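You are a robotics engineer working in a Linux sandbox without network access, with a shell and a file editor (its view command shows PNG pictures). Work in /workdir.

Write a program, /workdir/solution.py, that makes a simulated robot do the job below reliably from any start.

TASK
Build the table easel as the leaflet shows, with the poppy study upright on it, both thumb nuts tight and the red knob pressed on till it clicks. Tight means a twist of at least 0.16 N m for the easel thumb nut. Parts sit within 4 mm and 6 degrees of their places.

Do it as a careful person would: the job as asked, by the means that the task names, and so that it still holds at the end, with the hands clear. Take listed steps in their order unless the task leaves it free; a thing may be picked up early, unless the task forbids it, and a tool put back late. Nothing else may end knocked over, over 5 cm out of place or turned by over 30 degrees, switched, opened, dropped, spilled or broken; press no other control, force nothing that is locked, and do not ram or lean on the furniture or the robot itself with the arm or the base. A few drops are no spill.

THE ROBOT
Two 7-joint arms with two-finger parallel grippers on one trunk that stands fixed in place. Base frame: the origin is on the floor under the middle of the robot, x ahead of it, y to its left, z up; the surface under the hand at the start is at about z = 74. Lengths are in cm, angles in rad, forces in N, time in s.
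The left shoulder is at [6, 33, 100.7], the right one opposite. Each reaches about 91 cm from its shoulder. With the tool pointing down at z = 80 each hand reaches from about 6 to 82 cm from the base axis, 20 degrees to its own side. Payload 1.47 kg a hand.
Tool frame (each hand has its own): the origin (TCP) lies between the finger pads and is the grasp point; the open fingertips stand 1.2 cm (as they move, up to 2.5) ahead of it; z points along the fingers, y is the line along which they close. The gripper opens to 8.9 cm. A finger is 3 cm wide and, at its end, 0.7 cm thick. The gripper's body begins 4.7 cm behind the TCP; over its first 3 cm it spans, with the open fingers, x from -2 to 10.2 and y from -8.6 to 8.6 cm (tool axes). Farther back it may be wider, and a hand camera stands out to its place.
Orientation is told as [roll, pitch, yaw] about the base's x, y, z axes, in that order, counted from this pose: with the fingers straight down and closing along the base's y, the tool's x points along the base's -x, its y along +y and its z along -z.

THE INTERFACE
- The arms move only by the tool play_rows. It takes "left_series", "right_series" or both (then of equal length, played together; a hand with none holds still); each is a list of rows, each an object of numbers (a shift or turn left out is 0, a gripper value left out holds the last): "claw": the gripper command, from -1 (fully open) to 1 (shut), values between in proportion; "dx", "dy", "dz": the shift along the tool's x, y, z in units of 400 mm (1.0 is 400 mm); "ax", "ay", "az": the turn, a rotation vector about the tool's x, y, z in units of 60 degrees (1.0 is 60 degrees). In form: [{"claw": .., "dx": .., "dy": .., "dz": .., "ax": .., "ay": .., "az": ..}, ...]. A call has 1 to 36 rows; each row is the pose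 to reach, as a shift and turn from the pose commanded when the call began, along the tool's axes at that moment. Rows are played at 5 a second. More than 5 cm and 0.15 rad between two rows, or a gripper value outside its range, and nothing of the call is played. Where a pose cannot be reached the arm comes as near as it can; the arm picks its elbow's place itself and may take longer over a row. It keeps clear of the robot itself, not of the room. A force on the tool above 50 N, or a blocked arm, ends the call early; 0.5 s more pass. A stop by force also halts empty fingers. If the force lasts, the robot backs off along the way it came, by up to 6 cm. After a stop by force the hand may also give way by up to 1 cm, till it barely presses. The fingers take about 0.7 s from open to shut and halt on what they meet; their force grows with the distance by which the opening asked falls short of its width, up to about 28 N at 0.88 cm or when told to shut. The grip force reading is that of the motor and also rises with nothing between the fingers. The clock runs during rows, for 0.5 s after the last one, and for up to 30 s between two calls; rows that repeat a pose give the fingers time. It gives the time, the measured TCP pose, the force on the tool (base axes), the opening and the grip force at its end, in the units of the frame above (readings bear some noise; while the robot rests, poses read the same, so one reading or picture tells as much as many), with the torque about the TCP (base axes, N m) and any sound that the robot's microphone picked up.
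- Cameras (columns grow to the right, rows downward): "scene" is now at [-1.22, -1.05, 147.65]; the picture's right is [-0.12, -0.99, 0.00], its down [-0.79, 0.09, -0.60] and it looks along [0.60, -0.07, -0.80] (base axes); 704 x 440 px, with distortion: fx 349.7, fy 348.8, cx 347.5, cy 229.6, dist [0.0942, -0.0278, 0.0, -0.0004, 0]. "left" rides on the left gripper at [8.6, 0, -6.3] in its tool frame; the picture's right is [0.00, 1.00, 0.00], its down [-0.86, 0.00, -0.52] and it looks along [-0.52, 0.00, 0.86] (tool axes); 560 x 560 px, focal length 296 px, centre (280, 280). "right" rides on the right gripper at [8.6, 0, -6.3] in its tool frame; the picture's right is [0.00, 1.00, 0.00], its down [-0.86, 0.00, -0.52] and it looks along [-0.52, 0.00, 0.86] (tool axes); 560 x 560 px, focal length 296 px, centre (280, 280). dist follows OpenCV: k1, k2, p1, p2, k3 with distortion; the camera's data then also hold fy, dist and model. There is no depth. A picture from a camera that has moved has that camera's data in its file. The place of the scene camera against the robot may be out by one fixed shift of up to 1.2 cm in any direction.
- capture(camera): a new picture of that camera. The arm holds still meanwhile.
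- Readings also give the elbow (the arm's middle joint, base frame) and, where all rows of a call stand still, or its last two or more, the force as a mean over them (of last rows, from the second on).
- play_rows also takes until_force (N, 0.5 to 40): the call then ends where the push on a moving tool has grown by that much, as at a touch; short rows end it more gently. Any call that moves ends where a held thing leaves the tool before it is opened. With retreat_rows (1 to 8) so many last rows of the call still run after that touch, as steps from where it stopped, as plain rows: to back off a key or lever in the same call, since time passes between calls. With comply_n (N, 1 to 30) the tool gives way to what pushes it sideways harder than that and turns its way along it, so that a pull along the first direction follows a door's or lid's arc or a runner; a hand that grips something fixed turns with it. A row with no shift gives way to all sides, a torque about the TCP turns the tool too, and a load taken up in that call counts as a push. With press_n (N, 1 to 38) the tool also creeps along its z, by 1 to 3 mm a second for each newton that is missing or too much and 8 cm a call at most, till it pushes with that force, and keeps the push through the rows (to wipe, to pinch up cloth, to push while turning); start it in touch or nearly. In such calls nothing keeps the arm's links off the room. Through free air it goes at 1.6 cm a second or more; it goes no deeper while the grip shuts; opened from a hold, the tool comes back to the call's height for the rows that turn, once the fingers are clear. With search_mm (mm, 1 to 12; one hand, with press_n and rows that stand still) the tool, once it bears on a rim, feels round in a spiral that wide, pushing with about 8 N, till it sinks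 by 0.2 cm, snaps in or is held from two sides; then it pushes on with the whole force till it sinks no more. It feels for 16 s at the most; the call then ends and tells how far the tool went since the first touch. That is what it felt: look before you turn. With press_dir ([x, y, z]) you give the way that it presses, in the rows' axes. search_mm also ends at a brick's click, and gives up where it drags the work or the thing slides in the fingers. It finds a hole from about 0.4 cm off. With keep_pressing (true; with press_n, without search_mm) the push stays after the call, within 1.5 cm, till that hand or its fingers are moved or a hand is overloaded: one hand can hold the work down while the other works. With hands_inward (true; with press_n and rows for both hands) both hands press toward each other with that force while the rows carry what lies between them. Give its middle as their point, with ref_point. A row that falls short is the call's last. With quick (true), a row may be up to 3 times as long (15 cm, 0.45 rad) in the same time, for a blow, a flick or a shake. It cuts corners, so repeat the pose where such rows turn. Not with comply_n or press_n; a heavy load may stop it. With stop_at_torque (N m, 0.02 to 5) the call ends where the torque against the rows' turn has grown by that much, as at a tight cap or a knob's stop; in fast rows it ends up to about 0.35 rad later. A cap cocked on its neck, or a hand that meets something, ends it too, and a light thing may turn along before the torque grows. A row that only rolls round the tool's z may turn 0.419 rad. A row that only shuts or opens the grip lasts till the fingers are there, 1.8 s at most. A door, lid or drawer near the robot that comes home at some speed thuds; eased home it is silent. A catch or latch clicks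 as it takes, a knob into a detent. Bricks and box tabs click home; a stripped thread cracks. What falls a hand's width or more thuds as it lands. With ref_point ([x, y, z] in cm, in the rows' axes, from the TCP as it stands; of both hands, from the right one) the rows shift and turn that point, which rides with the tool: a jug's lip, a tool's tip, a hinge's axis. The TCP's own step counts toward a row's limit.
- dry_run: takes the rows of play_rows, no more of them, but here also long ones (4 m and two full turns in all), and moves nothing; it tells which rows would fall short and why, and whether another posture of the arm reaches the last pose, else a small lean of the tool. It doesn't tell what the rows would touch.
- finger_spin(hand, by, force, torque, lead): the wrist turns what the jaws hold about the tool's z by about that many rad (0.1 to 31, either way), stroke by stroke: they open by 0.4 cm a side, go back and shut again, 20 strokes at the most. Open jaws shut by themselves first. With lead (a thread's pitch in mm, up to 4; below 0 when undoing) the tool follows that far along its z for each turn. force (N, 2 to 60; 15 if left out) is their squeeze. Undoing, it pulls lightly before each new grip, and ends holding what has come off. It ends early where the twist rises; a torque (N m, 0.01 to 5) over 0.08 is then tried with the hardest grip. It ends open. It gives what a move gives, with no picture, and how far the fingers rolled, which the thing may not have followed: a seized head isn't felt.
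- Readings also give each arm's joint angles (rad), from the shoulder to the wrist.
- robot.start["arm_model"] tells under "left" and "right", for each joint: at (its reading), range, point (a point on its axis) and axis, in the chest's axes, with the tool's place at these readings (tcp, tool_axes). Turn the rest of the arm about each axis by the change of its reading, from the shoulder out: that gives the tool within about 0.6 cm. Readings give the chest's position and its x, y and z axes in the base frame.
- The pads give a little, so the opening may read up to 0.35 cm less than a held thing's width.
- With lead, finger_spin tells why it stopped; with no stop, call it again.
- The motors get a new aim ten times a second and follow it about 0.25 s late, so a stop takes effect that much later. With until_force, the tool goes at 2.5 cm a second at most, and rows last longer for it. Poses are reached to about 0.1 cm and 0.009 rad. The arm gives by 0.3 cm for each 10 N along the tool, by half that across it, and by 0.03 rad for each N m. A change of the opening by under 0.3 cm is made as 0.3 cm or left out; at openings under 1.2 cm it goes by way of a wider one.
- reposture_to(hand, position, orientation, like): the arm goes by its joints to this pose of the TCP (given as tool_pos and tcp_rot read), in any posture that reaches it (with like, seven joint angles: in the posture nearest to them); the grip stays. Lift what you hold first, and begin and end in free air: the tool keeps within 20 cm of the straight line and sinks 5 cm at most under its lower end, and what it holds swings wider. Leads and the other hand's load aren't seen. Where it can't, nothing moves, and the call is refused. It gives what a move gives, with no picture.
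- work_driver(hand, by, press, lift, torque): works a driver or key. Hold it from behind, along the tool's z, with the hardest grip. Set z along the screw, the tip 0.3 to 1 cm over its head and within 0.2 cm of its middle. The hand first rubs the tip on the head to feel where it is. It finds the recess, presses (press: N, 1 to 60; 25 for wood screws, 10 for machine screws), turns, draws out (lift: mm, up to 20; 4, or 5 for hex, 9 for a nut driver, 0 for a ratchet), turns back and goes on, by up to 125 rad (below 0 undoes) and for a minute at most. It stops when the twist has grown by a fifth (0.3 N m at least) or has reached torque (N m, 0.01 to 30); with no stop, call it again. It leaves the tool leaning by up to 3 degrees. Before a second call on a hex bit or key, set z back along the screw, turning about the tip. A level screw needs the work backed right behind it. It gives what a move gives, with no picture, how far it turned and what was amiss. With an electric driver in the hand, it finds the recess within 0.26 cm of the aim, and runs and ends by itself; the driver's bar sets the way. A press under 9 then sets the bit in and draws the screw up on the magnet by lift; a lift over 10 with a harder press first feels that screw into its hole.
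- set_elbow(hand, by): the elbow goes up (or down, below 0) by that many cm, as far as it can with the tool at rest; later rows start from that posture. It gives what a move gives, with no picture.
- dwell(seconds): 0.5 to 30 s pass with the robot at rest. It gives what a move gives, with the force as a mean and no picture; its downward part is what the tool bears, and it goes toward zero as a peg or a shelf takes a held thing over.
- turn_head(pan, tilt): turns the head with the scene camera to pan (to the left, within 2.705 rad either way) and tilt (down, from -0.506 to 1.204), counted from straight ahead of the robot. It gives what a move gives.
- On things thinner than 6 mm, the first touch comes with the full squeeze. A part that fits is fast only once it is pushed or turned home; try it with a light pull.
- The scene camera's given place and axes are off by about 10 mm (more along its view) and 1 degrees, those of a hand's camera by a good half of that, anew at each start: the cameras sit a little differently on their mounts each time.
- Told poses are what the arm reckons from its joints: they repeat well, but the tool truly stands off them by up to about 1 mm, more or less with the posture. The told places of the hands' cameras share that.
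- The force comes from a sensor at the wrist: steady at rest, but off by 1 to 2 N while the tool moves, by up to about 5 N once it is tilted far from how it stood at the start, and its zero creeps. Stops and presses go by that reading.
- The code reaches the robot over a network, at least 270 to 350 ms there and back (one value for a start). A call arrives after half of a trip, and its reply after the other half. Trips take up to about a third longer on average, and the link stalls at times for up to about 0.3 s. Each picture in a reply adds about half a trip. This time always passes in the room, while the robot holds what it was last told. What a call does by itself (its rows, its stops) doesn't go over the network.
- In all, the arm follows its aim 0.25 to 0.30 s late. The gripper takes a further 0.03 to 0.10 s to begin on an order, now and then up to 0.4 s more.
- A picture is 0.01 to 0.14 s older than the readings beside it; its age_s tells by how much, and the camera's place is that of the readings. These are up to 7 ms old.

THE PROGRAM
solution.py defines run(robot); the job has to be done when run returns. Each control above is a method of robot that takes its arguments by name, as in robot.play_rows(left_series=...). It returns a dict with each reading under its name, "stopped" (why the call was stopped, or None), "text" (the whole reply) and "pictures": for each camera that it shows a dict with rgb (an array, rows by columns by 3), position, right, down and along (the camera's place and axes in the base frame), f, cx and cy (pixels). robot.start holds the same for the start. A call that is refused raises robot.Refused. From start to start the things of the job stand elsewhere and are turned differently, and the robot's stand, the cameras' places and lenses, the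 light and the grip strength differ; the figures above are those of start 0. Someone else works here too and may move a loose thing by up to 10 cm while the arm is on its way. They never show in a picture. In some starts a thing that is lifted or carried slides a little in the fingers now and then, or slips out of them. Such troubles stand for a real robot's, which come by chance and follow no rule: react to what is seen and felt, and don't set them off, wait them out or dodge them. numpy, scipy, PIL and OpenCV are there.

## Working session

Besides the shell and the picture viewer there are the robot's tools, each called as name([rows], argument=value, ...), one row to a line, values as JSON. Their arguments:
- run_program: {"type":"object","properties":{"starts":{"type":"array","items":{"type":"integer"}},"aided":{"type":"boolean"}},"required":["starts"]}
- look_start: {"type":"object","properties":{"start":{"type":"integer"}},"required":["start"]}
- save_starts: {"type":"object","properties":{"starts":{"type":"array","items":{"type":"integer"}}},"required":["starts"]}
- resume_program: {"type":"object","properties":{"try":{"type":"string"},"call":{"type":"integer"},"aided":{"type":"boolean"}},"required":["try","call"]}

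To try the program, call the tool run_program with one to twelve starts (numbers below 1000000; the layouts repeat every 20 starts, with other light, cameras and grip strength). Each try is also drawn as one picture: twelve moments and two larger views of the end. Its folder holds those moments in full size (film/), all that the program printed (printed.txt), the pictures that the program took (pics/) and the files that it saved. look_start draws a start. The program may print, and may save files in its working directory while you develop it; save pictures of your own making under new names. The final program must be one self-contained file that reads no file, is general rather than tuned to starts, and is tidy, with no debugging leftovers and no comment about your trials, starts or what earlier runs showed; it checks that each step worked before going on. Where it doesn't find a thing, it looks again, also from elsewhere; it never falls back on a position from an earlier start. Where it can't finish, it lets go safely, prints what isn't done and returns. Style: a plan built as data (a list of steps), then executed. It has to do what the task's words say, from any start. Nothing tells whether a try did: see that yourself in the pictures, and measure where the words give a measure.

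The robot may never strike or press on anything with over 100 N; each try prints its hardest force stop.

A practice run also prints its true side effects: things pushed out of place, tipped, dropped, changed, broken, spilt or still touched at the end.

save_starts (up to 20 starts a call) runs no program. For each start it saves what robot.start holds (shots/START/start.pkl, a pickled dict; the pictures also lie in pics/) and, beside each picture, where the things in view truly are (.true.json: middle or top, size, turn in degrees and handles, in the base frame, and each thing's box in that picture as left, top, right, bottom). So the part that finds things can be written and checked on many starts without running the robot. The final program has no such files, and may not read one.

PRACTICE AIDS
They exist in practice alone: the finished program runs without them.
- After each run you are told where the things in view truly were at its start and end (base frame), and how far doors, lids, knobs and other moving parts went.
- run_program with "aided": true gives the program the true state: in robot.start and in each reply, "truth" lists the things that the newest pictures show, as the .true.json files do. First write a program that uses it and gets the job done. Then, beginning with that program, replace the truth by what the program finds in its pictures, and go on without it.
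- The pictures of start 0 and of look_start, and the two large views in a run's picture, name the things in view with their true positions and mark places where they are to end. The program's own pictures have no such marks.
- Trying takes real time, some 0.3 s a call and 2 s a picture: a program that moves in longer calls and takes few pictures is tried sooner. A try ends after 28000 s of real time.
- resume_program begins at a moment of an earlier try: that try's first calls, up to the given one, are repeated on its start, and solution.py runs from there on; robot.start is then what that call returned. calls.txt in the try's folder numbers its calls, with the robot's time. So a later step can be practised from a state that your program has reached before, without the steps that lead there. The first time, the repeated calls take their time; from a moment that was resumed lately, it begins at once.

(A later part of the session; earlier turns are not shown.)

```bash
cd /workdir && cat > e3.py <<'E'
from ed import *
between('i_handle.py','    def set_aside(self, arm, laters','    def empty_hand(self','''    def set_aside(self, arm, laters, keep_out=Boxes()):
        """Sets the load down where one of the wishes in laters, or else any, can take it again.
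        If this hand cannot, the other one does."""
        thing = arm.load
        for holder in (arm, self.other(arm)):
            if holder is arm or self.hand_over(arm, self.wishes(thing.kind, SPARE)):
                for wishes in (laters, self.wishes(thing.kind)):
                    stance = self.putting(thing, {(holder, self.held(holder)): 0}, wishes, keep_out)
                    if stance:
                        return self.set_down(holder, stance)
        raise Trouble(f"the {thing.kind.name} can be neither set down nor handed over")

    def regrip(self, arm, wanted):
        """Brings the load nearer to being held in one of the wanted ways."""
        kind = arm.load.kind
        stance = self.putting(arm.load, {(arm, self.held(arm)): 0}, wanted, Boxes())
        if stance:
            self.set_down(arm, stance)
        elif not (self.hand_over(arm, wanted) or self.hand_over(arm, self.wishes(kind, SPARE))):
            self.set_aside(arm, wanted)

    def take_up(self, thing, laters, keep_out=Boxes(), waiting=()):
        """Takes up a loose thing, best in a grip that can set it down for one of the wishes in
        laters, and gives the arm. Loose parts that hem it in go first, but not those that are
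        themselves waiting for it."""
        waiting = [thing, *waiting]
        for _ in range(5):
            wishes = list(itertools.product(self.arms, thing.kind.grips + thing.makeshifts))
            picks = {(s.arm, s.grip): s for s in self.picks(thing, wishes)[::-1]}
            if not picks:
                hemmed = self.picks(thing, wishes, set(self.scene.movable()) - set(waiting))
                if not hemmed:
                    raise Trouble(f"no hand can get at the {thing.kind.name}")
                self.clear(hemmed[0].sweep().grown(1.2), waiting)
                continue
            nows = {wish: s.cost for wish, s in sorted(picks.items(), key=lambda p: p[1].cost)[:8]}
            put = self.putting(thing, nows, laters, keep_out)
            pick = picks[(put.arm, put.grip) if put else next(iter(nows))]
            if self.take(thing, pick):
                return pick.arm
        raise Trouble(f"the {thing.kind.name} could not be taken up")

    def shift_thing(self, thing, keep_out, waiting=()):
        """Moves a loose part out of some room, to where it is easy to take up again."""
        laters = self.wishes(thing.kind, 0.5)
        self.set_aside(self.take_up(thing, laters, keep_out, waiting), laters, keep_out)

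''')
sub('i_handle.py','self.shift_thing(thing, self.wishes(thing.kind, 0.5), boxes.grown(0.5), waiting)','self.shift_thing(thing, boxes.grown(0.5), waiting)')

between('j_build.py','    def rehearse(self, site):','    def choose_site(self):','''    def stages(self, base):
        """The steps that remain, each with what is then in the way if the base has this pose:
        the fixtures and the easel so far."""
        scene, easel = self.scene, self.scene.base.shape.hull.at(base)
        gone = scene.movable() + [scene.base]
        for step in PLAN[1:]:
            gone = gone + scene.every(step.kind)
            if step.name not in self.built:
                yield step, scene.boxes(gone) + easel
            easel += KINDS[step.kind].shape.hull.at(base @ step.seat)

    def rehearse(self, site):
        """How awkward the remaining steps would be for the arms with the base at a site."""
        costs = [self.easiest(step, flat(*site), boxes)[0] for step, boxes in self.stages(flat(*site))]
        LOG("rehearsed", site, round(sum(costs), 1), np.round(costs, 1))
        return sum(costs)

    def make_room(self):
        """Moves the parts that no hand could take up once the easel stands beside them."""
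        last = {step.kind: boxes for step, boxes in self.stages(self.scene.base.T)}
        for thing in self.scene.movable():
            kind, parts = thing.kind, thing.T @ np.array(thing.kind.turns)
            if (thing.shape.hull.at(thing.T).touch(self.work_room)
                    and not self.stances(self.wishes(kind, SPARE + 1), parts, thing.exit, last[kind.name])):
                LOG("making room", kind.name)
                self.shift_thing(thing, self.work_room)

''')
between('j_build.py','    def place_base(self):','    # ---- fetching a part','''    def base_serves(self, step):
        """Whether the base is at its site, or near enough to it for a step."""
        scene, off = self.scene, np.array(gap(self.scene.base.T, flat(*self.site)))
        return (off < (1.2, 0.08)).all() or (
            (off < (3, 0.2)).all() and step.seat is not None
            and self.easiest(step, scene.base.T, scene.boxes(scene.loose()))[0] < HOPELESS)

    def place_base(self, step):
        """Brings the base to its site, or back there if it has strayed."""
        base = self.scene.base
        if self.site is None:
            self.site = self.choose_site()
            self.work_room = self.WORK_ROOM.at(flat(*self.site))
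        for _ in range(7):
            if self.base_serves(step):
                return
            for arm in self.arms:
                self.empty_hand(arm)
            tracks, costs = self.best_tracks([self.site])
            LOG("base track", costs[0], tracks[0][[7, 15]])
            if costs[0] > 100:
                self.site = None
                raise Trouble("the base's way is blocked")
            self.clear(base.shape.hull.grown(0.75).at(flat(*tracks[0].T)))
            self.drag(flat(*tracks[0].T))
        raise Trouble("the base could not be turned")

''')
sub('j_build.py','(4 if min(tried, default=[50])[0] < 50 else 14)','(4 if min(tried, default=[99])[0] < HOPELESS else 14)')
sub('j_build.py','if found else 50, way))','if found else HOPELESS, way))')
sub('j_build.py','O = (0, 0, 0)\n','HOPELESS = 50        # the cost of a step that no hand can do\nO = (0, 0, 0)\n')
between('j_build.py','    def fetch(self, step):','    # ---- lining it up by sight','''    def fetch(self, step):
        """Gets the step's part into a hand so that it can be put in place; gives that stance."""
        scene, kind = self.scene, KINDS[step.kind]
        fitting = self.wishes(kind, SPARE)

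        def seatings(wishes, without):
            return self.seatings(step, wishes, scene.base.T, scene.boxes(without))

        for _ in range(12):
            arm = next((arm for arm in self.arms if arm.load), None)
            if arm and arm.load.kind is not kind:
                self.empty_hand(arm)
                continue
            if arm and arm.grip.cost < SPARE:
                held = self.held(arm)
                as_meant = (gap(held.T, arm.grip.T) < np.array([0.45, 0.1])).all()
                for grip in [held] + [arm.grip] * bool(as_meant):
                    for stance in seatings([(arm, grip)], [arm.load]):
                        return stance
            things = [arm.load] if arm else [t for t in scene.loose() if t.kind is kind]
            things = [t for t in things if not t.level] or things
            finals = {(s.arm, s.grip): s.cost for s in seatings(fitting, things[:1])[::-1]}
            if not finals:
                blocked = seatings(fitting, scene.movable() + things)
                if not blocked:
                    self.site = None
                    raise Trouble("no hand reaches the place")
                if arm:
                    self.empty_hand(arm)
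                self.clear(blocked[0].sweep().grown(1.2))
            elif arm:
                LOG("regrip", kind.name)
                self.regrip(arm, finals)
            else:
                options = [(s.cost + finals[s.arm, s.grip], thing, s)
                           for thing in things for s in self.picks(thing, finals)]
                if options:
                    self.take(*min(options, key=lambda option: option[0])[1:])
                else:
                    LOG("relay", kind.name)
                    self.take_up(things[0], finals)
        raise Trouble(f"no {kind.name} could be taken up in a way that serves")

''')
between('j_build.py','    def line_up(self, step, gate, stance):','    def push_home(self','''    def sight(self, step, gate, stance, earlier=()):
        """Measures the part against a gate. Gives the thrust that takes it through, how far it is
        off that line in cm and rad, and the sightings of the gate's hosts."""
        arm, own = stance.arm, [point for point, _, _ in gate]
        seen = self.check_load(arm, *self.hosts(gate), earlier=earlier)
        meeting = self.gate_pose(step, gate)
        part = arm.load.T @ inv(arm.load.kind.turns[stance.tag])
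        thrust = Thrust(arm, meeting @ inv(part) @ arm.tool, meeting[:3, :3] @ step.way)
        aside = np.linalg.norm(np.cross(moved(inv(meeting) @ part, own) - own, step.way), axis=1)
        LOG("line up", (moved(inv(meeting) @ part, own) - own).round(3).tolist(), to_twist(inv(meeting) @ part)[3:])
        return thrust, np.array([aside.max(), gap(meeting, part)[1]]), seen

    def line_up(self, step, gate, stance):
        """Brings the part to just before a gate and gives its thrust through that."""
        arm, earlier = stance.arm, []
        if step.peek and gate is step.gates[0]:
            part = arm.load.T @ inv(arm.load.kind.turns[stance.tag])
            goal = self.gate_pose(step, gate) @ pose(step.peek) @ inv(part) @ arm.tool
            arm.move(pose(max(goal[2, 3] - arm.aim[2, 3], 0) * Z) @ arm.aim, goal, step=2)
        for attempt in range(7):
            thrust, off, seen = self.sight(step, gate, stance, earlier)
            earlier = earlier or seen
            if ((off < np.array((0.11, 0.025)) * (1 + 0.19 * attempt)).all()
                    and abs(thrust.depth() - thrust.STANDOFF) < 0.3):
                return thrust
            if thrust.depth() > thrust.STANDOFF + 0.2:
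                thrust.push(thrust.STANDOFF, 8, 0.5)
            thrust.push(thrust.STANDOFF, 6, 0.5, thrust.at_gate)
        raise Trouble(f"the {step.kind} cannot be lined up")

    # ---- bringing it home by feel

    def enter(self, step, gate, stance):
        """Gets the part into a gate and gives its thrust. Rubbing suits the firm base; the other
        parts stand loose and would be dragged along by it. A level push that misses the hole only
        shoves the easel along, so it is checked by sight."""
        for attempt in range(3):
            self.watch(step, gate, stance)
            thrust = self.line_up(step, gate, stance)
            inside = thrust.enter(step.way[2] != 0 and (gate[0][1] == "base") != (attempt == 1))
            if inside and not step.way[2]:
                thrust.push(1.0, 4)
                thrust = self.sight(step, gate, stance)[0]
                inside = thrust.past(0.55)
            if inside:
                return thrust
            thrust.push(thrust.STANDOFF, 10, 0.3)
        raise Trouble(f"the {step.kind} does not go in")

''')
between('j_build.py','    def screw_down(self','    def click_on(self','''    def screw_down(self, step, stance):
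        """Sets the nut on its stud and turns it till it is tight."""
        arm, nut = stance.arm, stance.arm.load
        self.watch(step, step.gates[-1], stance)
        thrust = self.line_up(step, step.gates[-1], stance)
        if thrust.push(0.8, 3, line=thrust.at_gate) > 0.68:
            raise Trouble("the nut does not meet its stud")
        for _ in range(4):
            arm.command("finger_spin", hand=arm.side, by=31, lead=THREAD_PITCH, torque=NUT_TORQUE)
            arm.aim = arm.tool
            LOG("SPIN", arm.tool[:3, 3], arm.reply.get("fingers rolled"), arm.reply.get("strokes"), arm.reply.get("heard"))
            if "torque asked for" in (arm.reply["stopped"] or ""):
                return
            if "nothing" in (arm.reply["stopped"] or ""):
                break
        nut.set(step.seat, self.scene.base, step.seat)
        self.let_go(arm)
        if self.examine(step, nut):
            raise Impasse("the nut does not get tight")
        raise Trouble("the nut did not catch on its thread")

''')
sub('j_build.py','''                self.watch(step, gate, stance)
                self.enter(step, gate, stance).slide(1.2, 0.9, 4)
            self.watch(step, step.gates[-1], stance)
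''','''                self.enter(step, gate, stance).slide(1.2, 0.9, 4)
''')
sub('j_build.py','''        if share < 0.4 or share < 0.75 and marked(seen) < 0.3:
''','''        if share < 0.52:
''')
sub('j_build.py','''                self.place_base()
                if step.name not in self.built:
                    self.put_in(step)
                return
''','''                self.place_base(step)
                if step.seat is None:
                    self.make_room()
                    self.built[step.name] = self.scene.base
                else:
                    self.put_in(step)
                return
''')
sub('j_build.py','"stopped" in reasons[-1]','"astray" in reasons[-1]')
sub('j_build.py','''        self.site = None

    # ---- the base''','''        self.site = None
        self.scene.base.seat = SAME

    # ---- the base''')
sub('./fake.py','''    sh=b.shift_thing
    def shift_thing(thing,*a): events.append(thing.kind.name); return sh(thing,*a)
    b.shift_thing=shift_thing''','''    sh=b.take_up
    def take_up(thing,*a): events.append(thing.kind.name); return sh(thing,*a)
    b.take_up=take_up; ho=b.hand_over; b.hand_over=lambda *a:(events.append('HAND'),ho(*a))[1]''')
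sub('./fake.py',"'relay',","'relay','regrip','making room','hand over',")
sub('./fdrop.py',"b.hand_over=lambda a:(ev.append('H'),ho(a))","b.hand_over=lambda *a:(ev.append('H'),ho(*a))[1]")
E
python3 e3.py && time ./fk.sh $(ls v/scene*.pkl | tr -dc '0-9\n')
```

```text
      row falls short left [ 53.5 -13.   98.4] [[ 0.68  1.06  0.1   0.45  0.09  1.83 -2.09]]
      row falls short left [ 53.6 -13.5  98.4] [[ 0.69  1.01  0.08  0.45  0.1   1.81 -2.09]]
      row falls short right [ 44.3 -33.2  79.5] [[-1.64 -0.04  1.78  2.88  0.39 -0.19  2.95]]
0 right thumb nut: the nut does not meet its stud | site [59.   -4.   -0.15] t 800 cpu 27 short 0 risk 43/166 [] ['ledge', 'DRAG', 'brace', 'brace']
1 right thumb nut: the nut does not meet its stud | site [ 51.5 -10.    0.3] t 783 cpu 27 short 0 risk 4/144 [] ['ledge', 'brace', 'DRAG', 'brace']
2 right thumb nut: the nut does not meet its stud | site [56.5 -7.   0. ] t 745 cpu 24 short 0 risk 9/147 [] ['ledge', 'brace', 'DRAG']
3 right thumb nut: the nut does not meet its stud | site [ 54. -10.   0.] t 725 cpu 24 short 0 risk 4/136 [] ['DRAG', 'brace']
4 right thumb nut: the nut does not meet its stud | site [56.5 -4.   0. ] t 808 cpu 24 short 0 risk 61/160 [] ['ledge', 'rail', 'DRAG', 'brace', 'brace']
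5 right thumb nut: the nut does not meet its stud | site [54.   -4.   -0.15] t 719 cpu 22 short 0 risk 1/131 [] ['DRAG', 'brace']
6 right thumb nut: the nut does not meet its stud | site [54.  -7.   0.3] t 773 cpu 24 short 0 risk 21/156 [] ['ledge', 'DRAG', 'brace']
7 right thumb nut: the nut does not meet its stud | site [51.5  -7.   -0.15] t 788 cpu 25 short 0 risk 31/161 [] ['ledge', 'brace', 'DRAG', 'brace']
8 right thumb nut: the nut does not meet its stud | site [54.   -7.   -0.15] t 746 cpu 24 short 0 risk 10/145 [] ['DRAG', 'brace', 'ledge']
9 right thumb nut: the nut does not meet its stud | site [54.  -4.  -0.3] t 805 cpu 25 short 0 risk 72/166 [] ['ledge', 'rail', 'DRAG', 'brace', 'brace']
10 right thumb nut: the nut does not meet its stud | site [59.  -7.  -0.3] t 755 cpu 27 short 0 risk 9/144 [] ['DRAG', 'brace']
11 right thumb nut: the nut does not meet its stud | site [56.5 -4.   0. ] t 696 cpu 24 short 0 risk 8/141 [] ['ledge', 'DRAG']
12 right thumb nut: the nut does not meet its stud | site [49.  -7.   0.3] t 833 cpu 29 short 0 risk 3/145 [] ['ledge', 'DRAG', 'brace', 'brace']
14 right thumb nut: the nut does not meet its stud | site [54.  2.  0.] t 840 cpu 29 short 0 risk 58/162 [] ['ledge', 'rail', 'brace', 'DRAG', 'brace']
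15 right thumb nut: the nut does not meet its stud | site [ 51.5 -10.    0. ] t 753 cpu 28 short 0 risk 4/145 [] ['ledge', 'DRAG', 'brace']
16 right thumb nut: the nut does not meet its stud | site [54. -4.  0.] t 867 cpu 30 short 1 risk 44/167 [('swing', 'upright', -0.42)] ['ledge', 'brace', 'beaker', 'DRAG', 'DRAG', 'brace']
17 right thumb nut: the nut does not meet its stud | site [59.  -7.  -0.3] t 723 cpu 25 short 0 risk 9/138 [] ['DRAG', 'brace']
18 right thumb nut: the nut does not meet its stud | site [59.  -4.  -0.3] t 763 cpu 23 short 0 risk 35/169 [] ['DRAG', 'brace']
19 right thumb nut: the nut does not meet its stud | site [ 56.5 -10.    0.3] t 710 cpu 23 short 3 risk 3/134 [] ['DRAG']
real	4m18.653s
user	8m3.415s
sys	0m4.134s
```

```bash
cd /workdir && python3 - <<'E'
from ed import *
sub('./fake.py',"    def check_base(s): return []\n","    def check_base(s): return []\n    def screw_down(s,step,stance): s.watch(step,step.gates[-1],stance); s.line_up(step,step.gates[-1],stance); s.robot.t+=150\n")
E
(python3 fake.py 16 -v > v/f16.txt 2>&1 &  python3 fake.py 19 -v > v/f19.txt 2>&1; wait); grep -n -B8 -A3 "HIT\|short " v/f16.txt | cut -c1-220 | head -70; grep -n -B5 "short " v/f19.txt | cut -c1-220 | head -50
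```

```text
25-    176 viewpoints 53 31 [1.29, 1.7, 1.71]
26-    188 ==== right brace
27-    188 grasp brace left 0 0.28 [52.8, 31.91, 79.17]
28-    202 seating left 0.93 (0, 1.8, 5)
29-    207 viewpoints 20 11 [1.71, 1.85, 1.92]
30-    226 ==== left brace
31-    226 relay brace
32-    226 grasp brace right 5 6.27 [65.45, 7.05, 78.37]
33:    231 ==== HIT right upright [-0.4, -0.2, 0.1, 0.4, 0.7, 1.0, 1.3, 1.6, 1.9, 2.1, 2.4, 2.8, 3.0, 3.0, 3.0, 3.0, 3.0, 3.0, 3.0, 3.0, 3.0, 3.0, 3.0, 3.0, 3.0, 3.0, 3.0, 3.0, 3.0, 3.0]
34-    246 regrip brace
35-    258 grasp brace left 0 0.22 [50.89, 21.0, 79.17]
36-    275 seating left 0.83 (0, 1.8, 5)
37-    278 viewpoints 26 25 [2.05, 2.24, 2.26]
38-    296 ==== right pin
39-    296 grasp pin right 0 2.32 [44.76, -29.45, 77.6]
40-    307 seating right 1.18 (0, -6.4, 0)
41-    315 viewpoints 127 31 [1.4, 1.79, 1.84]
42-    330 ==== left pin
43-    330 grasp pin right 0 2.68 [44.31, -33.22, 77.6]
44:      row falls short right [ 44.3 -33.2  79.5] [[-1.64 -0.04  1.78  2.88  0.39 -0.19  2.95]]
45-    338 grasp pin left 0 0.93 [44.31, -33.22, 77.6]
46-    358 seating left 2.79 (0, -6.4, 0)
47-    361 viewpoints 96 1 [3.56]
--
96-    1060 ==== water pot
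97-    1060 grasp pot right 1 0.4 [72.21, -24.89, 79.04]
98-    1070 seating right 1.11 (0, -1, 5)
99-    1079 viewpoints 22 21 [2.26, 2.31, 2.35]
100-    1098 ==== brush beaker
101-    1098 grasp beaker right 1 0.42 [46.8, -49.4, 79.4]
102-    1107 seating right 0.27 (0, -1, 5)
103-    1110 viewpoints 3 1 [1.28]
104:16 ok | site [54. -4.  0.] t 1122 cpu 29 short 1 risk 3/98 [('swing', 'upright', -0.42)] ['ledge', 'brace', 'beaker', 'DRAG', 'DRAG', 'brace', 'clamp', 'knob']
22-    118 grasp brace left 0 0.25 [54.53, 4.98, 79.17]
23-    130 seating left 0.93 (0, 1.8, 5)
24-    136 viewpoints 33 31 [2.06, 2.11, 2.11]
25-    155 ==== right pin
26-    155 grasp pin right 0 2.92 [33.72, -26.48, 77.62]
27:      row falls short right [ 33.7 -26.5  81. ] [[-0.59 -0.37  0.53  2.96 -1.84 -0.23 -1.33]]
--
33-    210 viewpoints 55 1 [4.02]
34-    224 ==== ledge
35-    224 grasp ledge left 1 0.27 [39.42, 0.7, 76.67]
36-    239 seating left 0.59 (0, 0, 16)
37-    248 viewpoints 105 31 [2.02, 2.31, 2.39]
38:      row falls short left [ 53.6 -13.5  98.4] [[ 0.69  1.01  0.08  0.45  0.1   1.81 -2.09]]
39:      row falls short left [ 53.5 -13.   98.4] [[ 0.68  1.06  0.1   0.45  0.09  1.83 -2.09]]
--
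81-    925 viewpoints 18 13 [1.76, 1.96, 2.12]
82-    944 ==== brush beaker
83-    944 grasp beaker right 1 0.44 [37.79, -56.53, 79.4]
84-    954 seating right 0.33 (0, -1, 5)
85-    958 viewpoints 5 6 [1.03, 2.26, 2.63]
86:19 ok | site [ 56.5 -10.    0.3] t 970 cpu 24 short 3 risk 1/80 [] ['DRAG']
```

```bash
cd /workdir && cat > w7.py <<'E'
from fake import *
import fake
VERB[0]=1
sw=Arm.swing
def swing(s,q,goal=None):
    if 200<T0[0]<240:
        b=s.robot.b; g=b.gaps(s,np.linspace(s.joints,q,12),b.obstacles(s))[1]
        print('      swing',s.side,round(T0[0]),s.tool[:3,3].round(1),s.opening,g.round(1))
    if T0[0]>240: sys.exit()
    sw(s,q,goal)
Arm.swing=swing
pl=Arm.play
def play(s,poses,opening=None,**k):
    if 200<T0[0]<240: print('      play',s.side,poses[-1][:3,3].round(1),opening)
    return pl(s,poses,opening,**k)
Arm.play=play
job(16)
E
python3 w7.py | tail -24 | cut -c1-200
```

```text
      swing right 208 [ 74.5 -43.3 121.1] 8.9 [3.5 3.5 3.5 3.5 3.5 3.5 3.5 3.5 3.5 3.5 3.5 3.5]
      swing right 210 [ 78.1 -37.1 105.9] 8.9 [3.5 3.5 3.5 3.5 3.5 3.5 3.5 3.5 3.5 3.5 3.5 3.5]
      swing right 213 [ 61.5 -14.8  91.1] 8.9 [3.5 3.5 3.5 3.5 3.5 3.5 3.5 3.2 3.2 3.1 3.1 2.4]
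      play left [61.5  1.8 82.4] None
      play left [61.5  1.8 81.4] None
      play left [61.5  1.8 81.4] 2.4
      play left [61.5  3.6 85. ] None
      play left [61.5  3.6 85. ] 8.9
    226 ==== left brace
    226 relay brace
    226 grasp brace right 5 6.27 [65.45, 7.05, 78.37]
      play right [60.3 -4.5 83.9] 2.4
      swing left 227 [61.5  3.6 85. ] 8.9 [3.5 3.5 3.5 3.5 3.5 3.5 3.5 3.5 3.5 3.5 3.5 3.5]
      swing left 227 [61.5  3.6 85. ] 8.9 [3.5 3.5 3.5 3.5 3.5 3.5 3.5 3.5 3.5 3.5 3.5 3.5]
      swing left 229 [ 53.4  27.9 101.4] 8.9 [3.5 3.5 3.5 3.5 3.5 3.5 3.5 3.5 3.5 3.5 3.5 3.5]
      swing right 231 [60.3 -4.5 83.9] 2.4 [-0.4  0.3  1.1  1.9  2.6  3.5  3.5  3.5  3.5  3.5  3.5  3.5]
    231 ==== HIT right upright [-0.4, -0.2, 0.1, 0.4, 0.7, 1.0, 1.3, 1.6, 1.9, 2.1, 2.4, 2.8, 3.0, 3.0, 3.0, 3.0, 3.0, 3.0, 3.0, 3.0, 3.0, 3.0, 3.0, 3.0, 3.0, 3.0, 3.0, 3.0, 3.0, 3.0]
      swing right 232 [ 54.  -13.2  93.2] 2.4 [3.5 3.5 3.5 3.5 3.5 3.5 3.5 3.5 3.5 3.5 3.5 3.5]
      swing right 232 [ 54.  -13.2  93.2] 2.4 [3.5 3.5 3.5 3.5 3.5 3.5 3.5 3.5 3.5 3.5 3.5 3.5]
      swing right 234 [ 62.7   3.6 116.9] 2.4 [3.5 3.5 3.5 3.5 3.5 3.5 3.5 3.5 3.5 3.5 3.5 3.5]
      swing right 236 [ 49.1  15.6 147.6] 2.4 [3.5 3.5 3.5 3.5 3.5 3.5 3.5 3.5 3.5 3.5 3.5 2.1]
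      play right [65.4  7.  83.2] 2.4
      play right [65.4  7.  78.4] None
    246 regrip brace
```

```bash
cd /workdir && python3 - <<'E'
from ed import *
sub('h_motion.py','''        clear = (arm.hand().gaps(tools, obstacles + self.trunk, 2.5) > 2.2) & (tools[:, 2, 2] < 0.1)
''','''        hand = arm.hand() + hand_boxes(1.5)[:8]
        clear = (hand.gaps(tools, obstacles + self.trunk, 2.5) > 2.2) & (tools[:, 2, 2] < 0.1)
''')
sub('./fake.py',"b.take_up=take_up;","b.take_up=take_up; mr=b.make_room; b.make_room=lambda:(events.append('['),mr(),events.append(']'));")
E
time ./fk.sh $(ls v/scene*.pkl | tr -dc '0-9\n')
```

```text
      row falls short left [ 53.5 -13.   98.4] [[ 0.68  1.06  0.1   0.45  0.09  1.83 -2.09]]
      row falls short left [ 53.6 -13.5  98.4] [[ 0.69  1.01  0.08  0.45  0.1   1.81 -2.09]]
      row falls short right [ 44.3 -33.2  79.5] [[-1.64 -0.04  1.78  2.88  0.39 -0.19  2.95]]
0 ok | site [59.   -4.   -0.15] t 1066 cpu 27 short 0 risk 2/91 [] ['ledge', 'DRAG', '[', ']', 'brace', 'brace', 'nut', 'clamp']
1 ok | site [ 51.5 -10.    0.3] t 1005 cpu 25 short 0 risk 1/77 [] ['ledge', 'brace', 'DRAG', '[', ']', 'brace']
2 ok | site [56.5 -7.   0. ] t 975 cpu 25 short 0 risk 1/77 [] ['ledge', 'brace', 'DRAG', '[', ']']
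3 ok | site [ 54. -10.   0.] t 953 cpu 24 short 0 risk 2/71 [] ['DRAG', '[', ']', 'brace']
4 ok | site [56.5 -4.   0. ] t 1090 cpu 30 short 0 risk 2/89 [] ['ledge', 'rail', 'DRAG', '[', 'brace', ']', 'brace', 'clamp', 'knob']
5 ok | site [54.   -4.   -0.15] t 969 cpu 26 short 0 risk 1/82 [] ['DRAG', '[', ']', 'brace']
6 ok | site [54.  -7.   0.3] t 976 cpu 27 short 0 risk 1/84 [] ['ledge', 'DRAG', '[', ']', 'brace']
7 ok | site [51.5  -7.   -0.15] t 1034 cpu 27 short 0 risk 3/87 [] ['ledge', 'brace', 'DRAG', '[', ']', 'brace', 'clamp']
8 ok | site [54.   -7.   -0.15] t 966 cpu 24 short 0 risk 2/78 [] ['DRAG', '[', ']', 'brace', 'ledge']
9 ok | site [54.  -4.  -0.3] t 1032 cpu 26 short 0 risk 4/88 [] ['ledge', 'rail', 'DRAG', '[', ']', 'brace', 'brace', 'clamp']
10 ok | site [59.  -7.  -0.3] t 996 cpu 26 short 0 risk 1/79 [] ['DRAG', '[', ']', 'brace']
11 ok | site [56.5 -4.   0. ] t 926 cpu 25 short 0 risk 1/73 [] ['ledge', 'DRAG', '[', ']']
12 ok | site [49.  -7.   0.3] t 1019 cpu 27 short 0 risk 1/76 [] ['ledge', 'DRAG', '[', ']', 'brace', 'brace']
14 ok | site [54.  2.  0.] t 1026 cpu 26 short 0 risk 5/86 [] ['ledge', 'rail', 'brace', 'DRAG', '[', ']', 'brace']
15 ok | site [ 51.5 -10.    0. ] t 977 cpu 26 short 0 risk 1/80 [] ['ledge', 'DRAG', '[', ']', 'brace']
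16 ok | site [54. -4.  0.] t 1131 cpu 30 short 1 risk 3/99 [] ['ledge', 'brace', 'beaker', 'DRAG', 'DRAG', '[', ']', 'brace', 'clamp', 'knob']
17 ok | site [59.  -7.  -0.3] t 960 cpu 24 short 0 risk 1/73 [] ['DRAG', '[', ']', 'brace']
18 ok | site [59.  -4.  -0.3] t 981 cpu 26 short 0 risk 1/73 [] ['DRAG', '[', ']', 'brace']
19 ok | site [ 56.5 -10.    0.3] t 968 cpu 24 short 3 risk 1/80 [] ['DRAG', '[', ']']
real	4m19.818s
user	8m7.935s
sys	0m11.002s
```

```bash
cd /workdir && python3 - <<'E'
from ed import *
between('j_build.py','    def make_room(self):','    def choose_site(self):','''    def make_room(self):
        """Moves the parts that would be much harder to take up once the easel stands beside them."""
        stages = {step.kind: boxes for step, boxes in self.stages(self.scene.base.T)}
        for thing in self.scene.movable():
            kind, parts = thing.kind, thing.T @ np.array(thing.kind.turns)
            if thing.shape.hull.at(thing.T).touch(self.work_room):
                now, then = (min((s.cost for s in self.stances(self.wishes(kind), parts, thing.exit, boxes)),
                                 default=HOPELESS) for boxes in (stages["upright"], stages[kind.name]))
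                if then > now + 2.5:
                    LOG("making room", kind.name, now, then)
                    self.shift_thing(thing, self.work_room)

''')
E
time ./fk.sh 0 4 7 9 16 8 12 18
```

```text
      row falls short right [ 44.3 -33.2  79.5] [[-1.64 -0.04  1.78  2.88  0.39 -0.19  2.95]]
0 ok | site [59.   -4.   -0.15] t 1057 cpu 27 short 0 risk 2/91 [] ['ledge', 'DRAG', '[', 'nut', ']', 'brace', 'brace', 'clamp']
4 ok | site [56.5 -4.   0. ] t 1075 cpu 27 short 0 risk 2/89 [] ['ledge', 'rail', 'DRAG', '[', ']', 'brace', 'brace', 'clamp', 'knob']
7 ok | site [51.5  -7.   -0.15] t 1034 cpu 27 short 0 risk 3/87 [] ['ledge', 'brace', 'DRAG', '[', ']', 'brace', 'clamp']
8 ok | site [54.   -7.   -0.15] t 953 cpu 27 short 0 risk 1/75 [] ['DRAG', '[', 'ledge', ']', 'brace']
9 ok | site [54.  -4.  -0.3] t 1032 cpu 27 short 0 risk 4/88 [] ['ledge', 'rail', 'DRAG', '[', ']', 'brace', 'brace', 'clamp']
12 ok | site [49.  -7.   0.3] t 1019 cpu 28 short 0 risk 1/76 [] ['ledge', 'DRAG', '[', ']', 'brace', 'brace']
16 ok | site [54. -4.  0.] t 1131 cpu 31 short 1 risk 3/99 [] ['ledge', 'brace', 'beaker', 'DRAG', 'DRAG', '[', ']', 'brace', 'clamp', 'knob']
18 ok | site [59.  -4.  -0.3] t 981 cpu 27 short 0 risk 1/73 [] ['DRAG', '[', ']', 'brace']
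real	1m53.964s
user	3m37.091s
sys	0m4.916s
```

```bash
cd /workdir && python3 - <<'E'
from ed import *
sub('j_build.py','''        stages = {step.kind: boxes for step, boxes in self.stages(self.scene.base.T)}
''','''        stages = [(step.kind, boxes) for step, boxes in self.stages(self.scene.base.T)]
''')
sub('j_build.py','(stages["upright"], stages[kind.name]))','(stages[0][1], dict(stages)[kind.name]))')
import pickle
print(pickle.load(open('runs/020_start63/state_left_brace.pkl','rb'))['call'])
E
sed -n '158,164p' runs/020_start63/calls.txt | cut -c1-150; ls runs | grep -v "^0[0-9][0-9]_start[0-9]*$" | head; cat > x_ho.py <<'E'
Builder.base_serves = lambda self, step: True
E
python3 mk.py "left pin" runs/020_start63/state_left_brace.pkl x_ho.py
```

```text
160
158 280.2 s capture
159 283.9 s reposture_to
160 287.0 s reposture_to
161 289.6 s reposture_to
162 290.0 s capture
163 291.8 s play_rows
164 294.7 s play_rows
```

resume_program(try="020_start63", call=158)

```text
start 63: the program ran to its end; ended at 418 s after 77 calls; force stops 0; side effects: none; picture: runs/021_start63/film.png
truly, at the start (base frame, cm): easel base middle [56.3, -15.9, 75.4], turned 10.0 degrees; easel upright middle [42.9, 26.2, 74.8], turned -96.0 degrees; easel brace middle [55.1, 1.1, 76.4], turned -77.0 degrees; shelf pin middle [32.3, -19.0, 76.0], turned -76.0 degrees; steel washer middle [34.1, -26.4, 75.6], turned -76.0 degrees; easel upright middle [45.2, 18.6, 74.8], turned -101.0 degrees; easel brace middle [65.7, 3.7, 76.4], turned -103.0 degrees; shelf pin middle [33.2, -22.7, 76.0], turned -76.0 degrees; steel washer middle [35.0, -30.1, 75.6], turned -76.0 degrees; easel ledge middle [36.9, -4.1, 75.1], turned -95.0 degrees; easel mast middle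 [49.9, 11.7, 74.5], turned -82.0 degrees; easel cross rail middle [28.5, -2.1, 74.6], turned -94.0 degrees; poppy study board middle [54.8, -37.5, 81.5], turned -90.0 degrees; top clamp middle [72.3, 18.3, 74.9], turned 42.0 degrees; small water pot middle [65.4, -31.7, 76.5], turned -65.0 degrees; brush beaker middle [34.2, -44.2, 77.1], turned 109.0 degrees
truly, at the end (base frame, cm): easel base middle [54.3, -10.9, 75.4], turned -5.0 degrees; easel upright middle [47.0, -8.3, 84.6], turned 175.0 degrees; easel brace middle [63.3, -6.8, 79.2], turned -9.0 degrees; shelf pin middle [61.9, -10.0, 80.4], turned 171.0 degrees; steel washer middle [34.1, -26.3, 75.6], turned -76.0 degrees; easel upright middle [61.9, -9.6, 84.6], turned -5.0 degrees; easel brace middle [48.9, -4.6, 79.2], turned -9.0 degrees; shelf pin middle [47.0, -8.3, 80.4], turned -5.0 degrees; steel washer middle [34.9, -30.0, 75.6], turned -76.0 degrees; easel ledge middle [36.9, -4.1, 75.1], turned -95.0 degrees; easel mast middle [49.9, 11.7, 74.5], turned -82.0 degrees; easel cross rail middle [28.5, -2.1, 74.6], turned -94.0 degrees; poppy study board middle [54.8, -37.5, 81.5], turned -90.0 degrees; top clamp middle [72.3, 18.3, 74.9], turned 42.0 degrees; small water pot middle [65.4, -31.7, 76.5], turned -65.0 degrees; brush beaker middle [34.2, -44.2, 77.1], turned 109.0 degrees
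done up to left pin t 416.8 wall 412
```

```bash
cd /workdir && ./lg.sh 021_start63 "STEP" 90
```

```text
 160 289.7 ==== STEP right pin
 160 289.7 relay pin
 160 289.7 grasp pin left 1 1.330 [ 29.237 -19.743 77.622]
 164 298.8 measured [[pin [50] 0.910]] 1.000 #1
 164 298.8 off by [0.122 0.000]
 167 303.9 still there 51 0.863 #2
 170 307.4 measured [[pin [22] 0.860]] 1.000 #3
 170 307.4 in hand [-0.065 0.036 -0.036 0.001 -0.002 0.003]
 170 307.4 regrip pin
 170 307.4 hand over pin
 173 317.3 grasp pin right 0 0.620 [ 39.665 -0.949 119.647]
 175 319.4 measured [[pin [32] 0.590]] 1.000 #4
 175 319.4 measured [[pin [32] 0.780]] 3.000 #5
 175 319.4 measured [[pin [31] 0.770]] 9.000 #6
 175 319.4 off by [0.401 0.006]
 178 323.7 still there 39 0.872 #7
 181 328.1 seating right 1.130 [0 -6.400 0]
 184 335.8 viewpoints 86 31 [2.059 2.081 2.082]
 191 347.2 measured [[pin [3 31] 0.510] [upright [21 148] 0.750] [base [191 206] 0.560]] 1.000 #8
 191 347.2 measured [[pin [8 35] 0.740] [upright [19 145] 0.730] [base [187 205] 0.670]] 3.000 #9
 191 347.2 measured [[pin [8 36] 0.680] [upright [20 144] 0.720] [base [188 208] 0.660]] 9.000 #10
 191 347.2 in hand [-0.631 0.015 0.114 0. 0.015 0. ]
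 191 347.2 line up [[0.701 -2.571 0.085]] [-0.015 -0.003 -0.068]
 192 350.7 pushed -0.400 of -0.450
 194 350.7 measured [[pin [25 34] 0.620] [upright [31 151] 0.750] [base [228 173] 0.920]] 1.000 #11
 194 350.7 measured [[pin [27 34] 0.710] [upright [31 151] 0.740] [base [227 174] 0.930]] 3.000 #12
 194 350.7 measured [[pin [27 34] 0.700] [upright [29 151] 0.750] [base [228 174] 0.920]] 9.000 #13
 194 350.7 in hand [ 0.569 0.002 -0.129 -0.003 -0.05 -0.006]
 194 350.7 line up [[-0.057 -1.008 0.116]] [ 0.056 -0.001 0.001]
 195 353.8 pushed -0.450 of -0.450
 197 353.8 measured [[pin [25 35] 0.780] [upright [6 153] 0.740] [base [234 174] 0.940]] 1.000 #14
 197 353.8 measured [[pin [26 35] 0.800] [upright [6 153] 0.740] [base [234 174] 0.930]] 3.000 #15
 197 353.8 measured [[pin [25 33] 0.840] [upright [6 153] 0.760] [base [234 174] 0.930]] 9.000 #16
 197 353.8 in hand [-0.011 0.015 0.026 -0.002 0.001 -0.005]
 197 353.8 line up [[0.010 -0.406 -0.045]] [-0.001 -0.002 -0.001]
 198 358.6 pushed 0.630 of 0.600
 199 360.4 pushed 0.980 of 1.000
 201 360.4 measured [[pin [21 17] 0.870] [upright [6 153] 0.760] [base [245 174] 0.920]] 1.000 #17
 201 360.4 in hand [ 0.029 0.004 -0.021 -0.002 -0.004 -0.004]
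 201 360.4 line up [[0.004 0.896 0.079]] [ 0.002 -0.002 -0.002]
 202 363.9 pushed 2.940 of 2.900
 203 366.0 pushed 3.380 of 3.400
 203 366.0 left 0.022
 208 370.2 measured [[base [177 268] 0.690]] 1.000 #18
 208 370.2 measured [[base [177 269] 0.680]] 3.000 #19
 208 370.2 measured [[base [177 269] 0.680]] 9.000 #20
 208 370.2 measured [[pin [38 27] 0.510] [base [176 270] 0.930]] 1.000 #21
 208 370.2 measured [[pin [38 29] 0.810] [base [176 270] 0.920]] 3.000 #22
 208 370.2 seated right pin [ 0.006 -0.351 -0.011 0.001 0. -0.002] share 0.806 0.500 True
 208 370.2 STATE right pin
 208 370.2 ==== STEP left pin
 208 370.2 grasp pin left 1 1.200 [ 30.118 -23.439 77.622]
 213 380.0 measured [[pin [50] 0.880]] 1.000 #23
 213 380.0 off by [0.107 0.001]
 216 385.8 still there 51 0.882 #24
 219 389.1 measured [[pin [19] 0.890]] 1.000 #25
 219 389.1 in hand [-0.046 0.057 -0.028 0. -0.002 0.001]
 219 389.1 seating left 1.730 [0 -6.400 0]
 220 392.9 viewpoints 56 2 [1.922 4.064]
 223 396.4 measured [[pin [19 30] 0.980] [upright [20 170] 0.850] [base [214 241] 0.940]] 1.000 #26
 223 396.4 in hand [-0.032 0.07 -0.067 -0. 0.003 -0.002]
 223 396.4 line up [[-0.015 -3.055 -0.076]] [-0.004 -0.001 0.003]
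 224 399.8 pushed -0.440 of -0.450
 226 399.8 measured [[pin [21 25] 0.930] [upright [13 171] 0.840] [base [269 230] 0.950]] 1.000 #27
 226 399.8 in hand [-0.027 0.075 -0.076 -0. -0.002 -0.002]
 226 399.8 line up [[-0.018 -0.468 0.019]] [0.003 0. 0.006]
 227 404.4 pushed 0.550 of 0.600
 228 406.5 pushed 1.020 of 1.000
 230 406.5 measured [[pin [15 16] 0.970] [upright [15 164] 0.820] [base [294 234] 0.940]] 1.000 #28
 230 406.5 in hand [-0.034 0.069 -0.071 0. -0.002 -0.001]
 230 406.5 line up [[-0.029 0.993 0.016]] [0.002 0.001 0.006]
 231 410.2 pushed 2.930 of 2.900
 232 412.3 pushed 3.400 of 3.400
 232 412.3 left 0.000
 237 416.8 measured [[base [282 258] 0.900]] 1.000 #29
 237 416.8 measured [[pin [33 27] 0.800] [base [280 259] 0.950]] 1.000 #30
 237 416.8 seated left pin [-0. -0.017 0.017 -0.001 0. 0.014] share 0.800 0.500 True
 237 416.8 STATE left pin
```

```bash
cd /workdir && cat > w8.py <<'E'
"""w8.py run staterun state a b: the base's pose in every picture, and the gaps of every swing"""
from rp import *
run,srun,state,lo,hi=sys.argv[1:6]; lo,hi=int(lo),int(hi)
S=Replay(srun); b=S.state(state); VERB[0]=0
R=Replay.__new__(Replay); R.d='runs/'+run; R.o=log(R.d); R.L={e[0]:e for e in R.o}; R.b=b
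for a in b.arms: a.robot=R
T0=b.scene.base.T; base=b.scene.base; easel=Boxes.join(t.shape.hull.at(t.T) for t in b.scene.riders()+[base])
for e in R.o[1:]:
    if lo<=e[0]<=hi:
        s=e[3] if isinstance(e[3],dict) else {}
        if e[1]=='capture':
            v=R.view(e[0]); g=base.guess.T
            seen=b.scene.measure([v],[base],adjust=False)[0]; print(e[0],'     base',v.side,len(seen[0]),round(support(seen),2),to_twist(inv(T0)@base.T).round(2)[[0,1,5]]); base.guess.T=g
        elif s:
            side=e[2].get('hand') or [k[:-7] for k in e[2] if 'series' in k][0]; arm=b.arms[side=='right']
            try: R.at(e[0]-1)
            except IndexError: continue
            q0=arm.joints.copy(); t0=arm.reply['time_s']; R.at(e[0]); qs=np.linspace(q0,arm.joints,15); T=arm.linkage.forward(qs)[0]
            print(e[0],e[1][:6],side,arm.tool[:3,3].round(1),'dt %.1f/%.1f'%(s['time_s']-t0,1.1+seconds(q0,arm.joints)),'hand',arm.hand().gaps(T,easel,9)[::2].round(1),'links',arm.linkage.gaps(qs,easel,9).min().round(1),(s.get('stopped') or '')[:20],s.get('heard') or '')
        else: print(e[0],'refused')
E
python3 w8.py 021_start63 020_start63 left_brace 161 208 | cut -c1-190
```

```text
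161 repost right [ 32. -44. 108.] dt 3.5/2.5 hand [2.8 6.7 9.  9.  9.  9.  9.  9. ] links 9.0  
162 repost left [ 41.7  -4.  117.5] dt 1.9/2.0 hand [3.4 3.8 3.5 5.6 8.6 9.  9.  9. ] links 9.0  
163 repost left [ 29.2 -19.8  85.6] dt 3.7/4.3 hand [9.  9.  9.  9.  7.8 9.  9.  9. ] links 9.0  
164      base left 137 0.96 [-0.43 -0.12  0.06]
165 play_r left [ 29.2 -19.6  82.4] dt 2.2/1.2 hand [9. 9. 9. 9. 9. 9. 9. 9.] links 9.0  
166 play_r left [ 29.3 -19.6  77.6] dt 2.9/1.2 hand [9. 9. 9. 9. 9. 9. 9. 9.] links 9.0  
167      base left 42 0.93 [ 0.01 -0.2   0.01]
168 play_r left [ 29.2 -19.6  77.7] dt 1.8/1.1 hand [9. 9. 9. 9. 9. 9. 9. 9.] links 9.0  
169 play_r left [ 29.2 -19.6  85.6] dt 1.7/1.3 hand [9. 9. 9. 9. 9. 9. 9. 9.] links 9.0  
170      base left 58 0.74 [-0.83 -0.23  0.06]
171 repost left [ 45.8  -9.9 111.6] dt 4.0/1.7 hand [9.  9.  9.  9.  8.4 9.  9.  9. ] links 9.0  
172 repost left [ 41.2  -5.6 101.5] dt 3.5/2.7 hand [9.  9.  9.  7.8 6.6 5.3 5.7 6.7] links 9.0  
173 repost left [ 42.3   0.3 113.3] dt 2.4/2.7 hand [6.7 7.6 7.1 5.8 5.6 6.8 8.3 9. ] links 9.0  
174 repost right [ 41.2  -6.2 124. ] dt 2.1/2.2 hand [9. 9. 9. 9. 9. 9. 9. 9.] links 9.0  
175      base right 153 0.94 [-0.77 -0.92  0.07]
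176 play_r right [ 40.4  -4.2 121.9] dt 1.6/1.2 hand [9. 9. 9. 9. 9. 9. 9. 9.] links 9.0  
177 play_r right [ 39.5  -1.  119.2] dt 2.7/1.2 hand [9. 9. 9. 9. 9. 9. 9. 9.] links 9.0  
178      base right 22 0.77 [-0.76 -0.38  0.06]
179 play_r right [ 39.6  -1.  119.3] dt 1.8/1.1 hand [9. 9. 9. 9. 9. 9. 9. 9.] links 9.0  
180 play_r left [ 42.2   0.2 113.3] dt 1.3/1.1 hand [9. 9. 9. 9. 9. 9. 9. 9.] links 9.0  
181 play_r left [ 45.9   1.7 113.3] dt 1.3/1.5 hand [9. 9. 9. 9. 9. 9. 9. 9.] links 9.0  
182 repost right [ 42.8  -6.  123.5] dt 2.0/1.9 hand [9. 9. 9. 9. 9. 9. 9. 9.] links 9.0  
183 repost right [ 57.8 -36.2 130.7] dt 2.4/2.5 hand [9. 9. 9. 9. 9. 9. 9. 9.] links 9.0  
184 repost right [ 61.2 -19.7  82. ] dt 3.3/3.2 hand [9.  9.  9.  9.  9.  9.  8.8 2.4] links 9.0  
185 play_r left [ 46.    1.7 113.3] dt 2.3/1.1 hand [9. 9. 9. 9. 9. 9. 9. 9.] links 9.0  
186 repost left [ 71.4  10.3 106.8] dt 2.4/2.6 hand [9. 9. 9. 9. 9. 9. 9. 9.] links 9.0  
187 repost left [ 79.3  34.9 136. ] dt 2.3/2.6 hand [9. 9. 9. 9. 9. 9. 9. 9.] links 9.0  
188 repost left [ 80.5  15.1 108.7] dt 2.6/1.8 hand [9. 9. 9. 9. 9. 9. 9. 9.] links 9.0  
189 repost left [55.3 -3.7 83.8] dt 1.8/1.8 hand [9.  9.  9.  9.  8.5 5.8 3.3 1.8] links 9.0  
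190      base right 183 0.97 [-0.84 -0.43  0.07]
191      base left 241 0.63 [-0.9  -0.1   0.07]
192 play_r right [ 61.1 -17.5  81.8] dt 3.5/1.1 hand [2.4 2.3 2.3 2.3 2.3 2.2 2.2 2.2] links 9.0  
193      base right 236 0.9 [-0.75 -0.33  0.07]
194      base left 240 0.59 [-0.95 -0.09  0.07]
195 play_r right [ 61.3 -16.9  82.1] dt 3.1/1.2 hand [2.2 2.2 2.2 2.3 2.3 2.3 2.4 2.4] links 9.0  
196      base right 238 0.9 [-0.74 -0.31  0.07]
197      base left 243 0.58 [-0.98 -0.08  0.07]
198 play_r right [ 61.3 -15.9  82.1] dt 4.8/1.1 hand [2.4 2.4 2.4 2.4 2.4 2.4 2.4 2.4] links 9.0  
199 play_r right [ 61.4 -15.5  82. ] dt 1.8/1.1 hand [2.4 2.4 2.4 2.4 2.4 2.4 2.4 2.4] links 9.0  
200      base right 243 0.93 [-0.76 -0.32  0.07]
201      base left 241 0.58 [-0.92 -0.09  0.07]
202 play_r right [ 61.6 -13.5  82.1] dt 3.5/1.2 hand [2.4 2.2 1.9 1.6 1.3 1.  0.7 0.4] links 8.5  
203 play_r right [ 61.6 -13.   82.1] dt 2.1/1.1 hand [0.4 0.3 0.3 0.2 0.2 0.1 0.1 0. ] links 8.5  
204 play_r right [ 61.6 -13.   82.1] dt 1.2/1.1 hand [-0. -0. -0. -0. -0. -0. -0. -0.] links 8.5  
205 play_r right [ 61.4 -15.   86.7] dt 1.3/1.2 hand [-0.   0.2  0.5  0.8  1.   1.3  1.6  1.9] links 8.5  
206 play_r right [ 61.4 -15.   86.7] dt 1.7/1.1 hand [2.7 2.7 2.7 2.7 2.7 2.8 2.8 2.8] links 9.0  
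207      base left 241 0.58 [-0.9  -0.09  0.07]
208      base right 272 0.84 [-0.79 -0.4   0.07]
```

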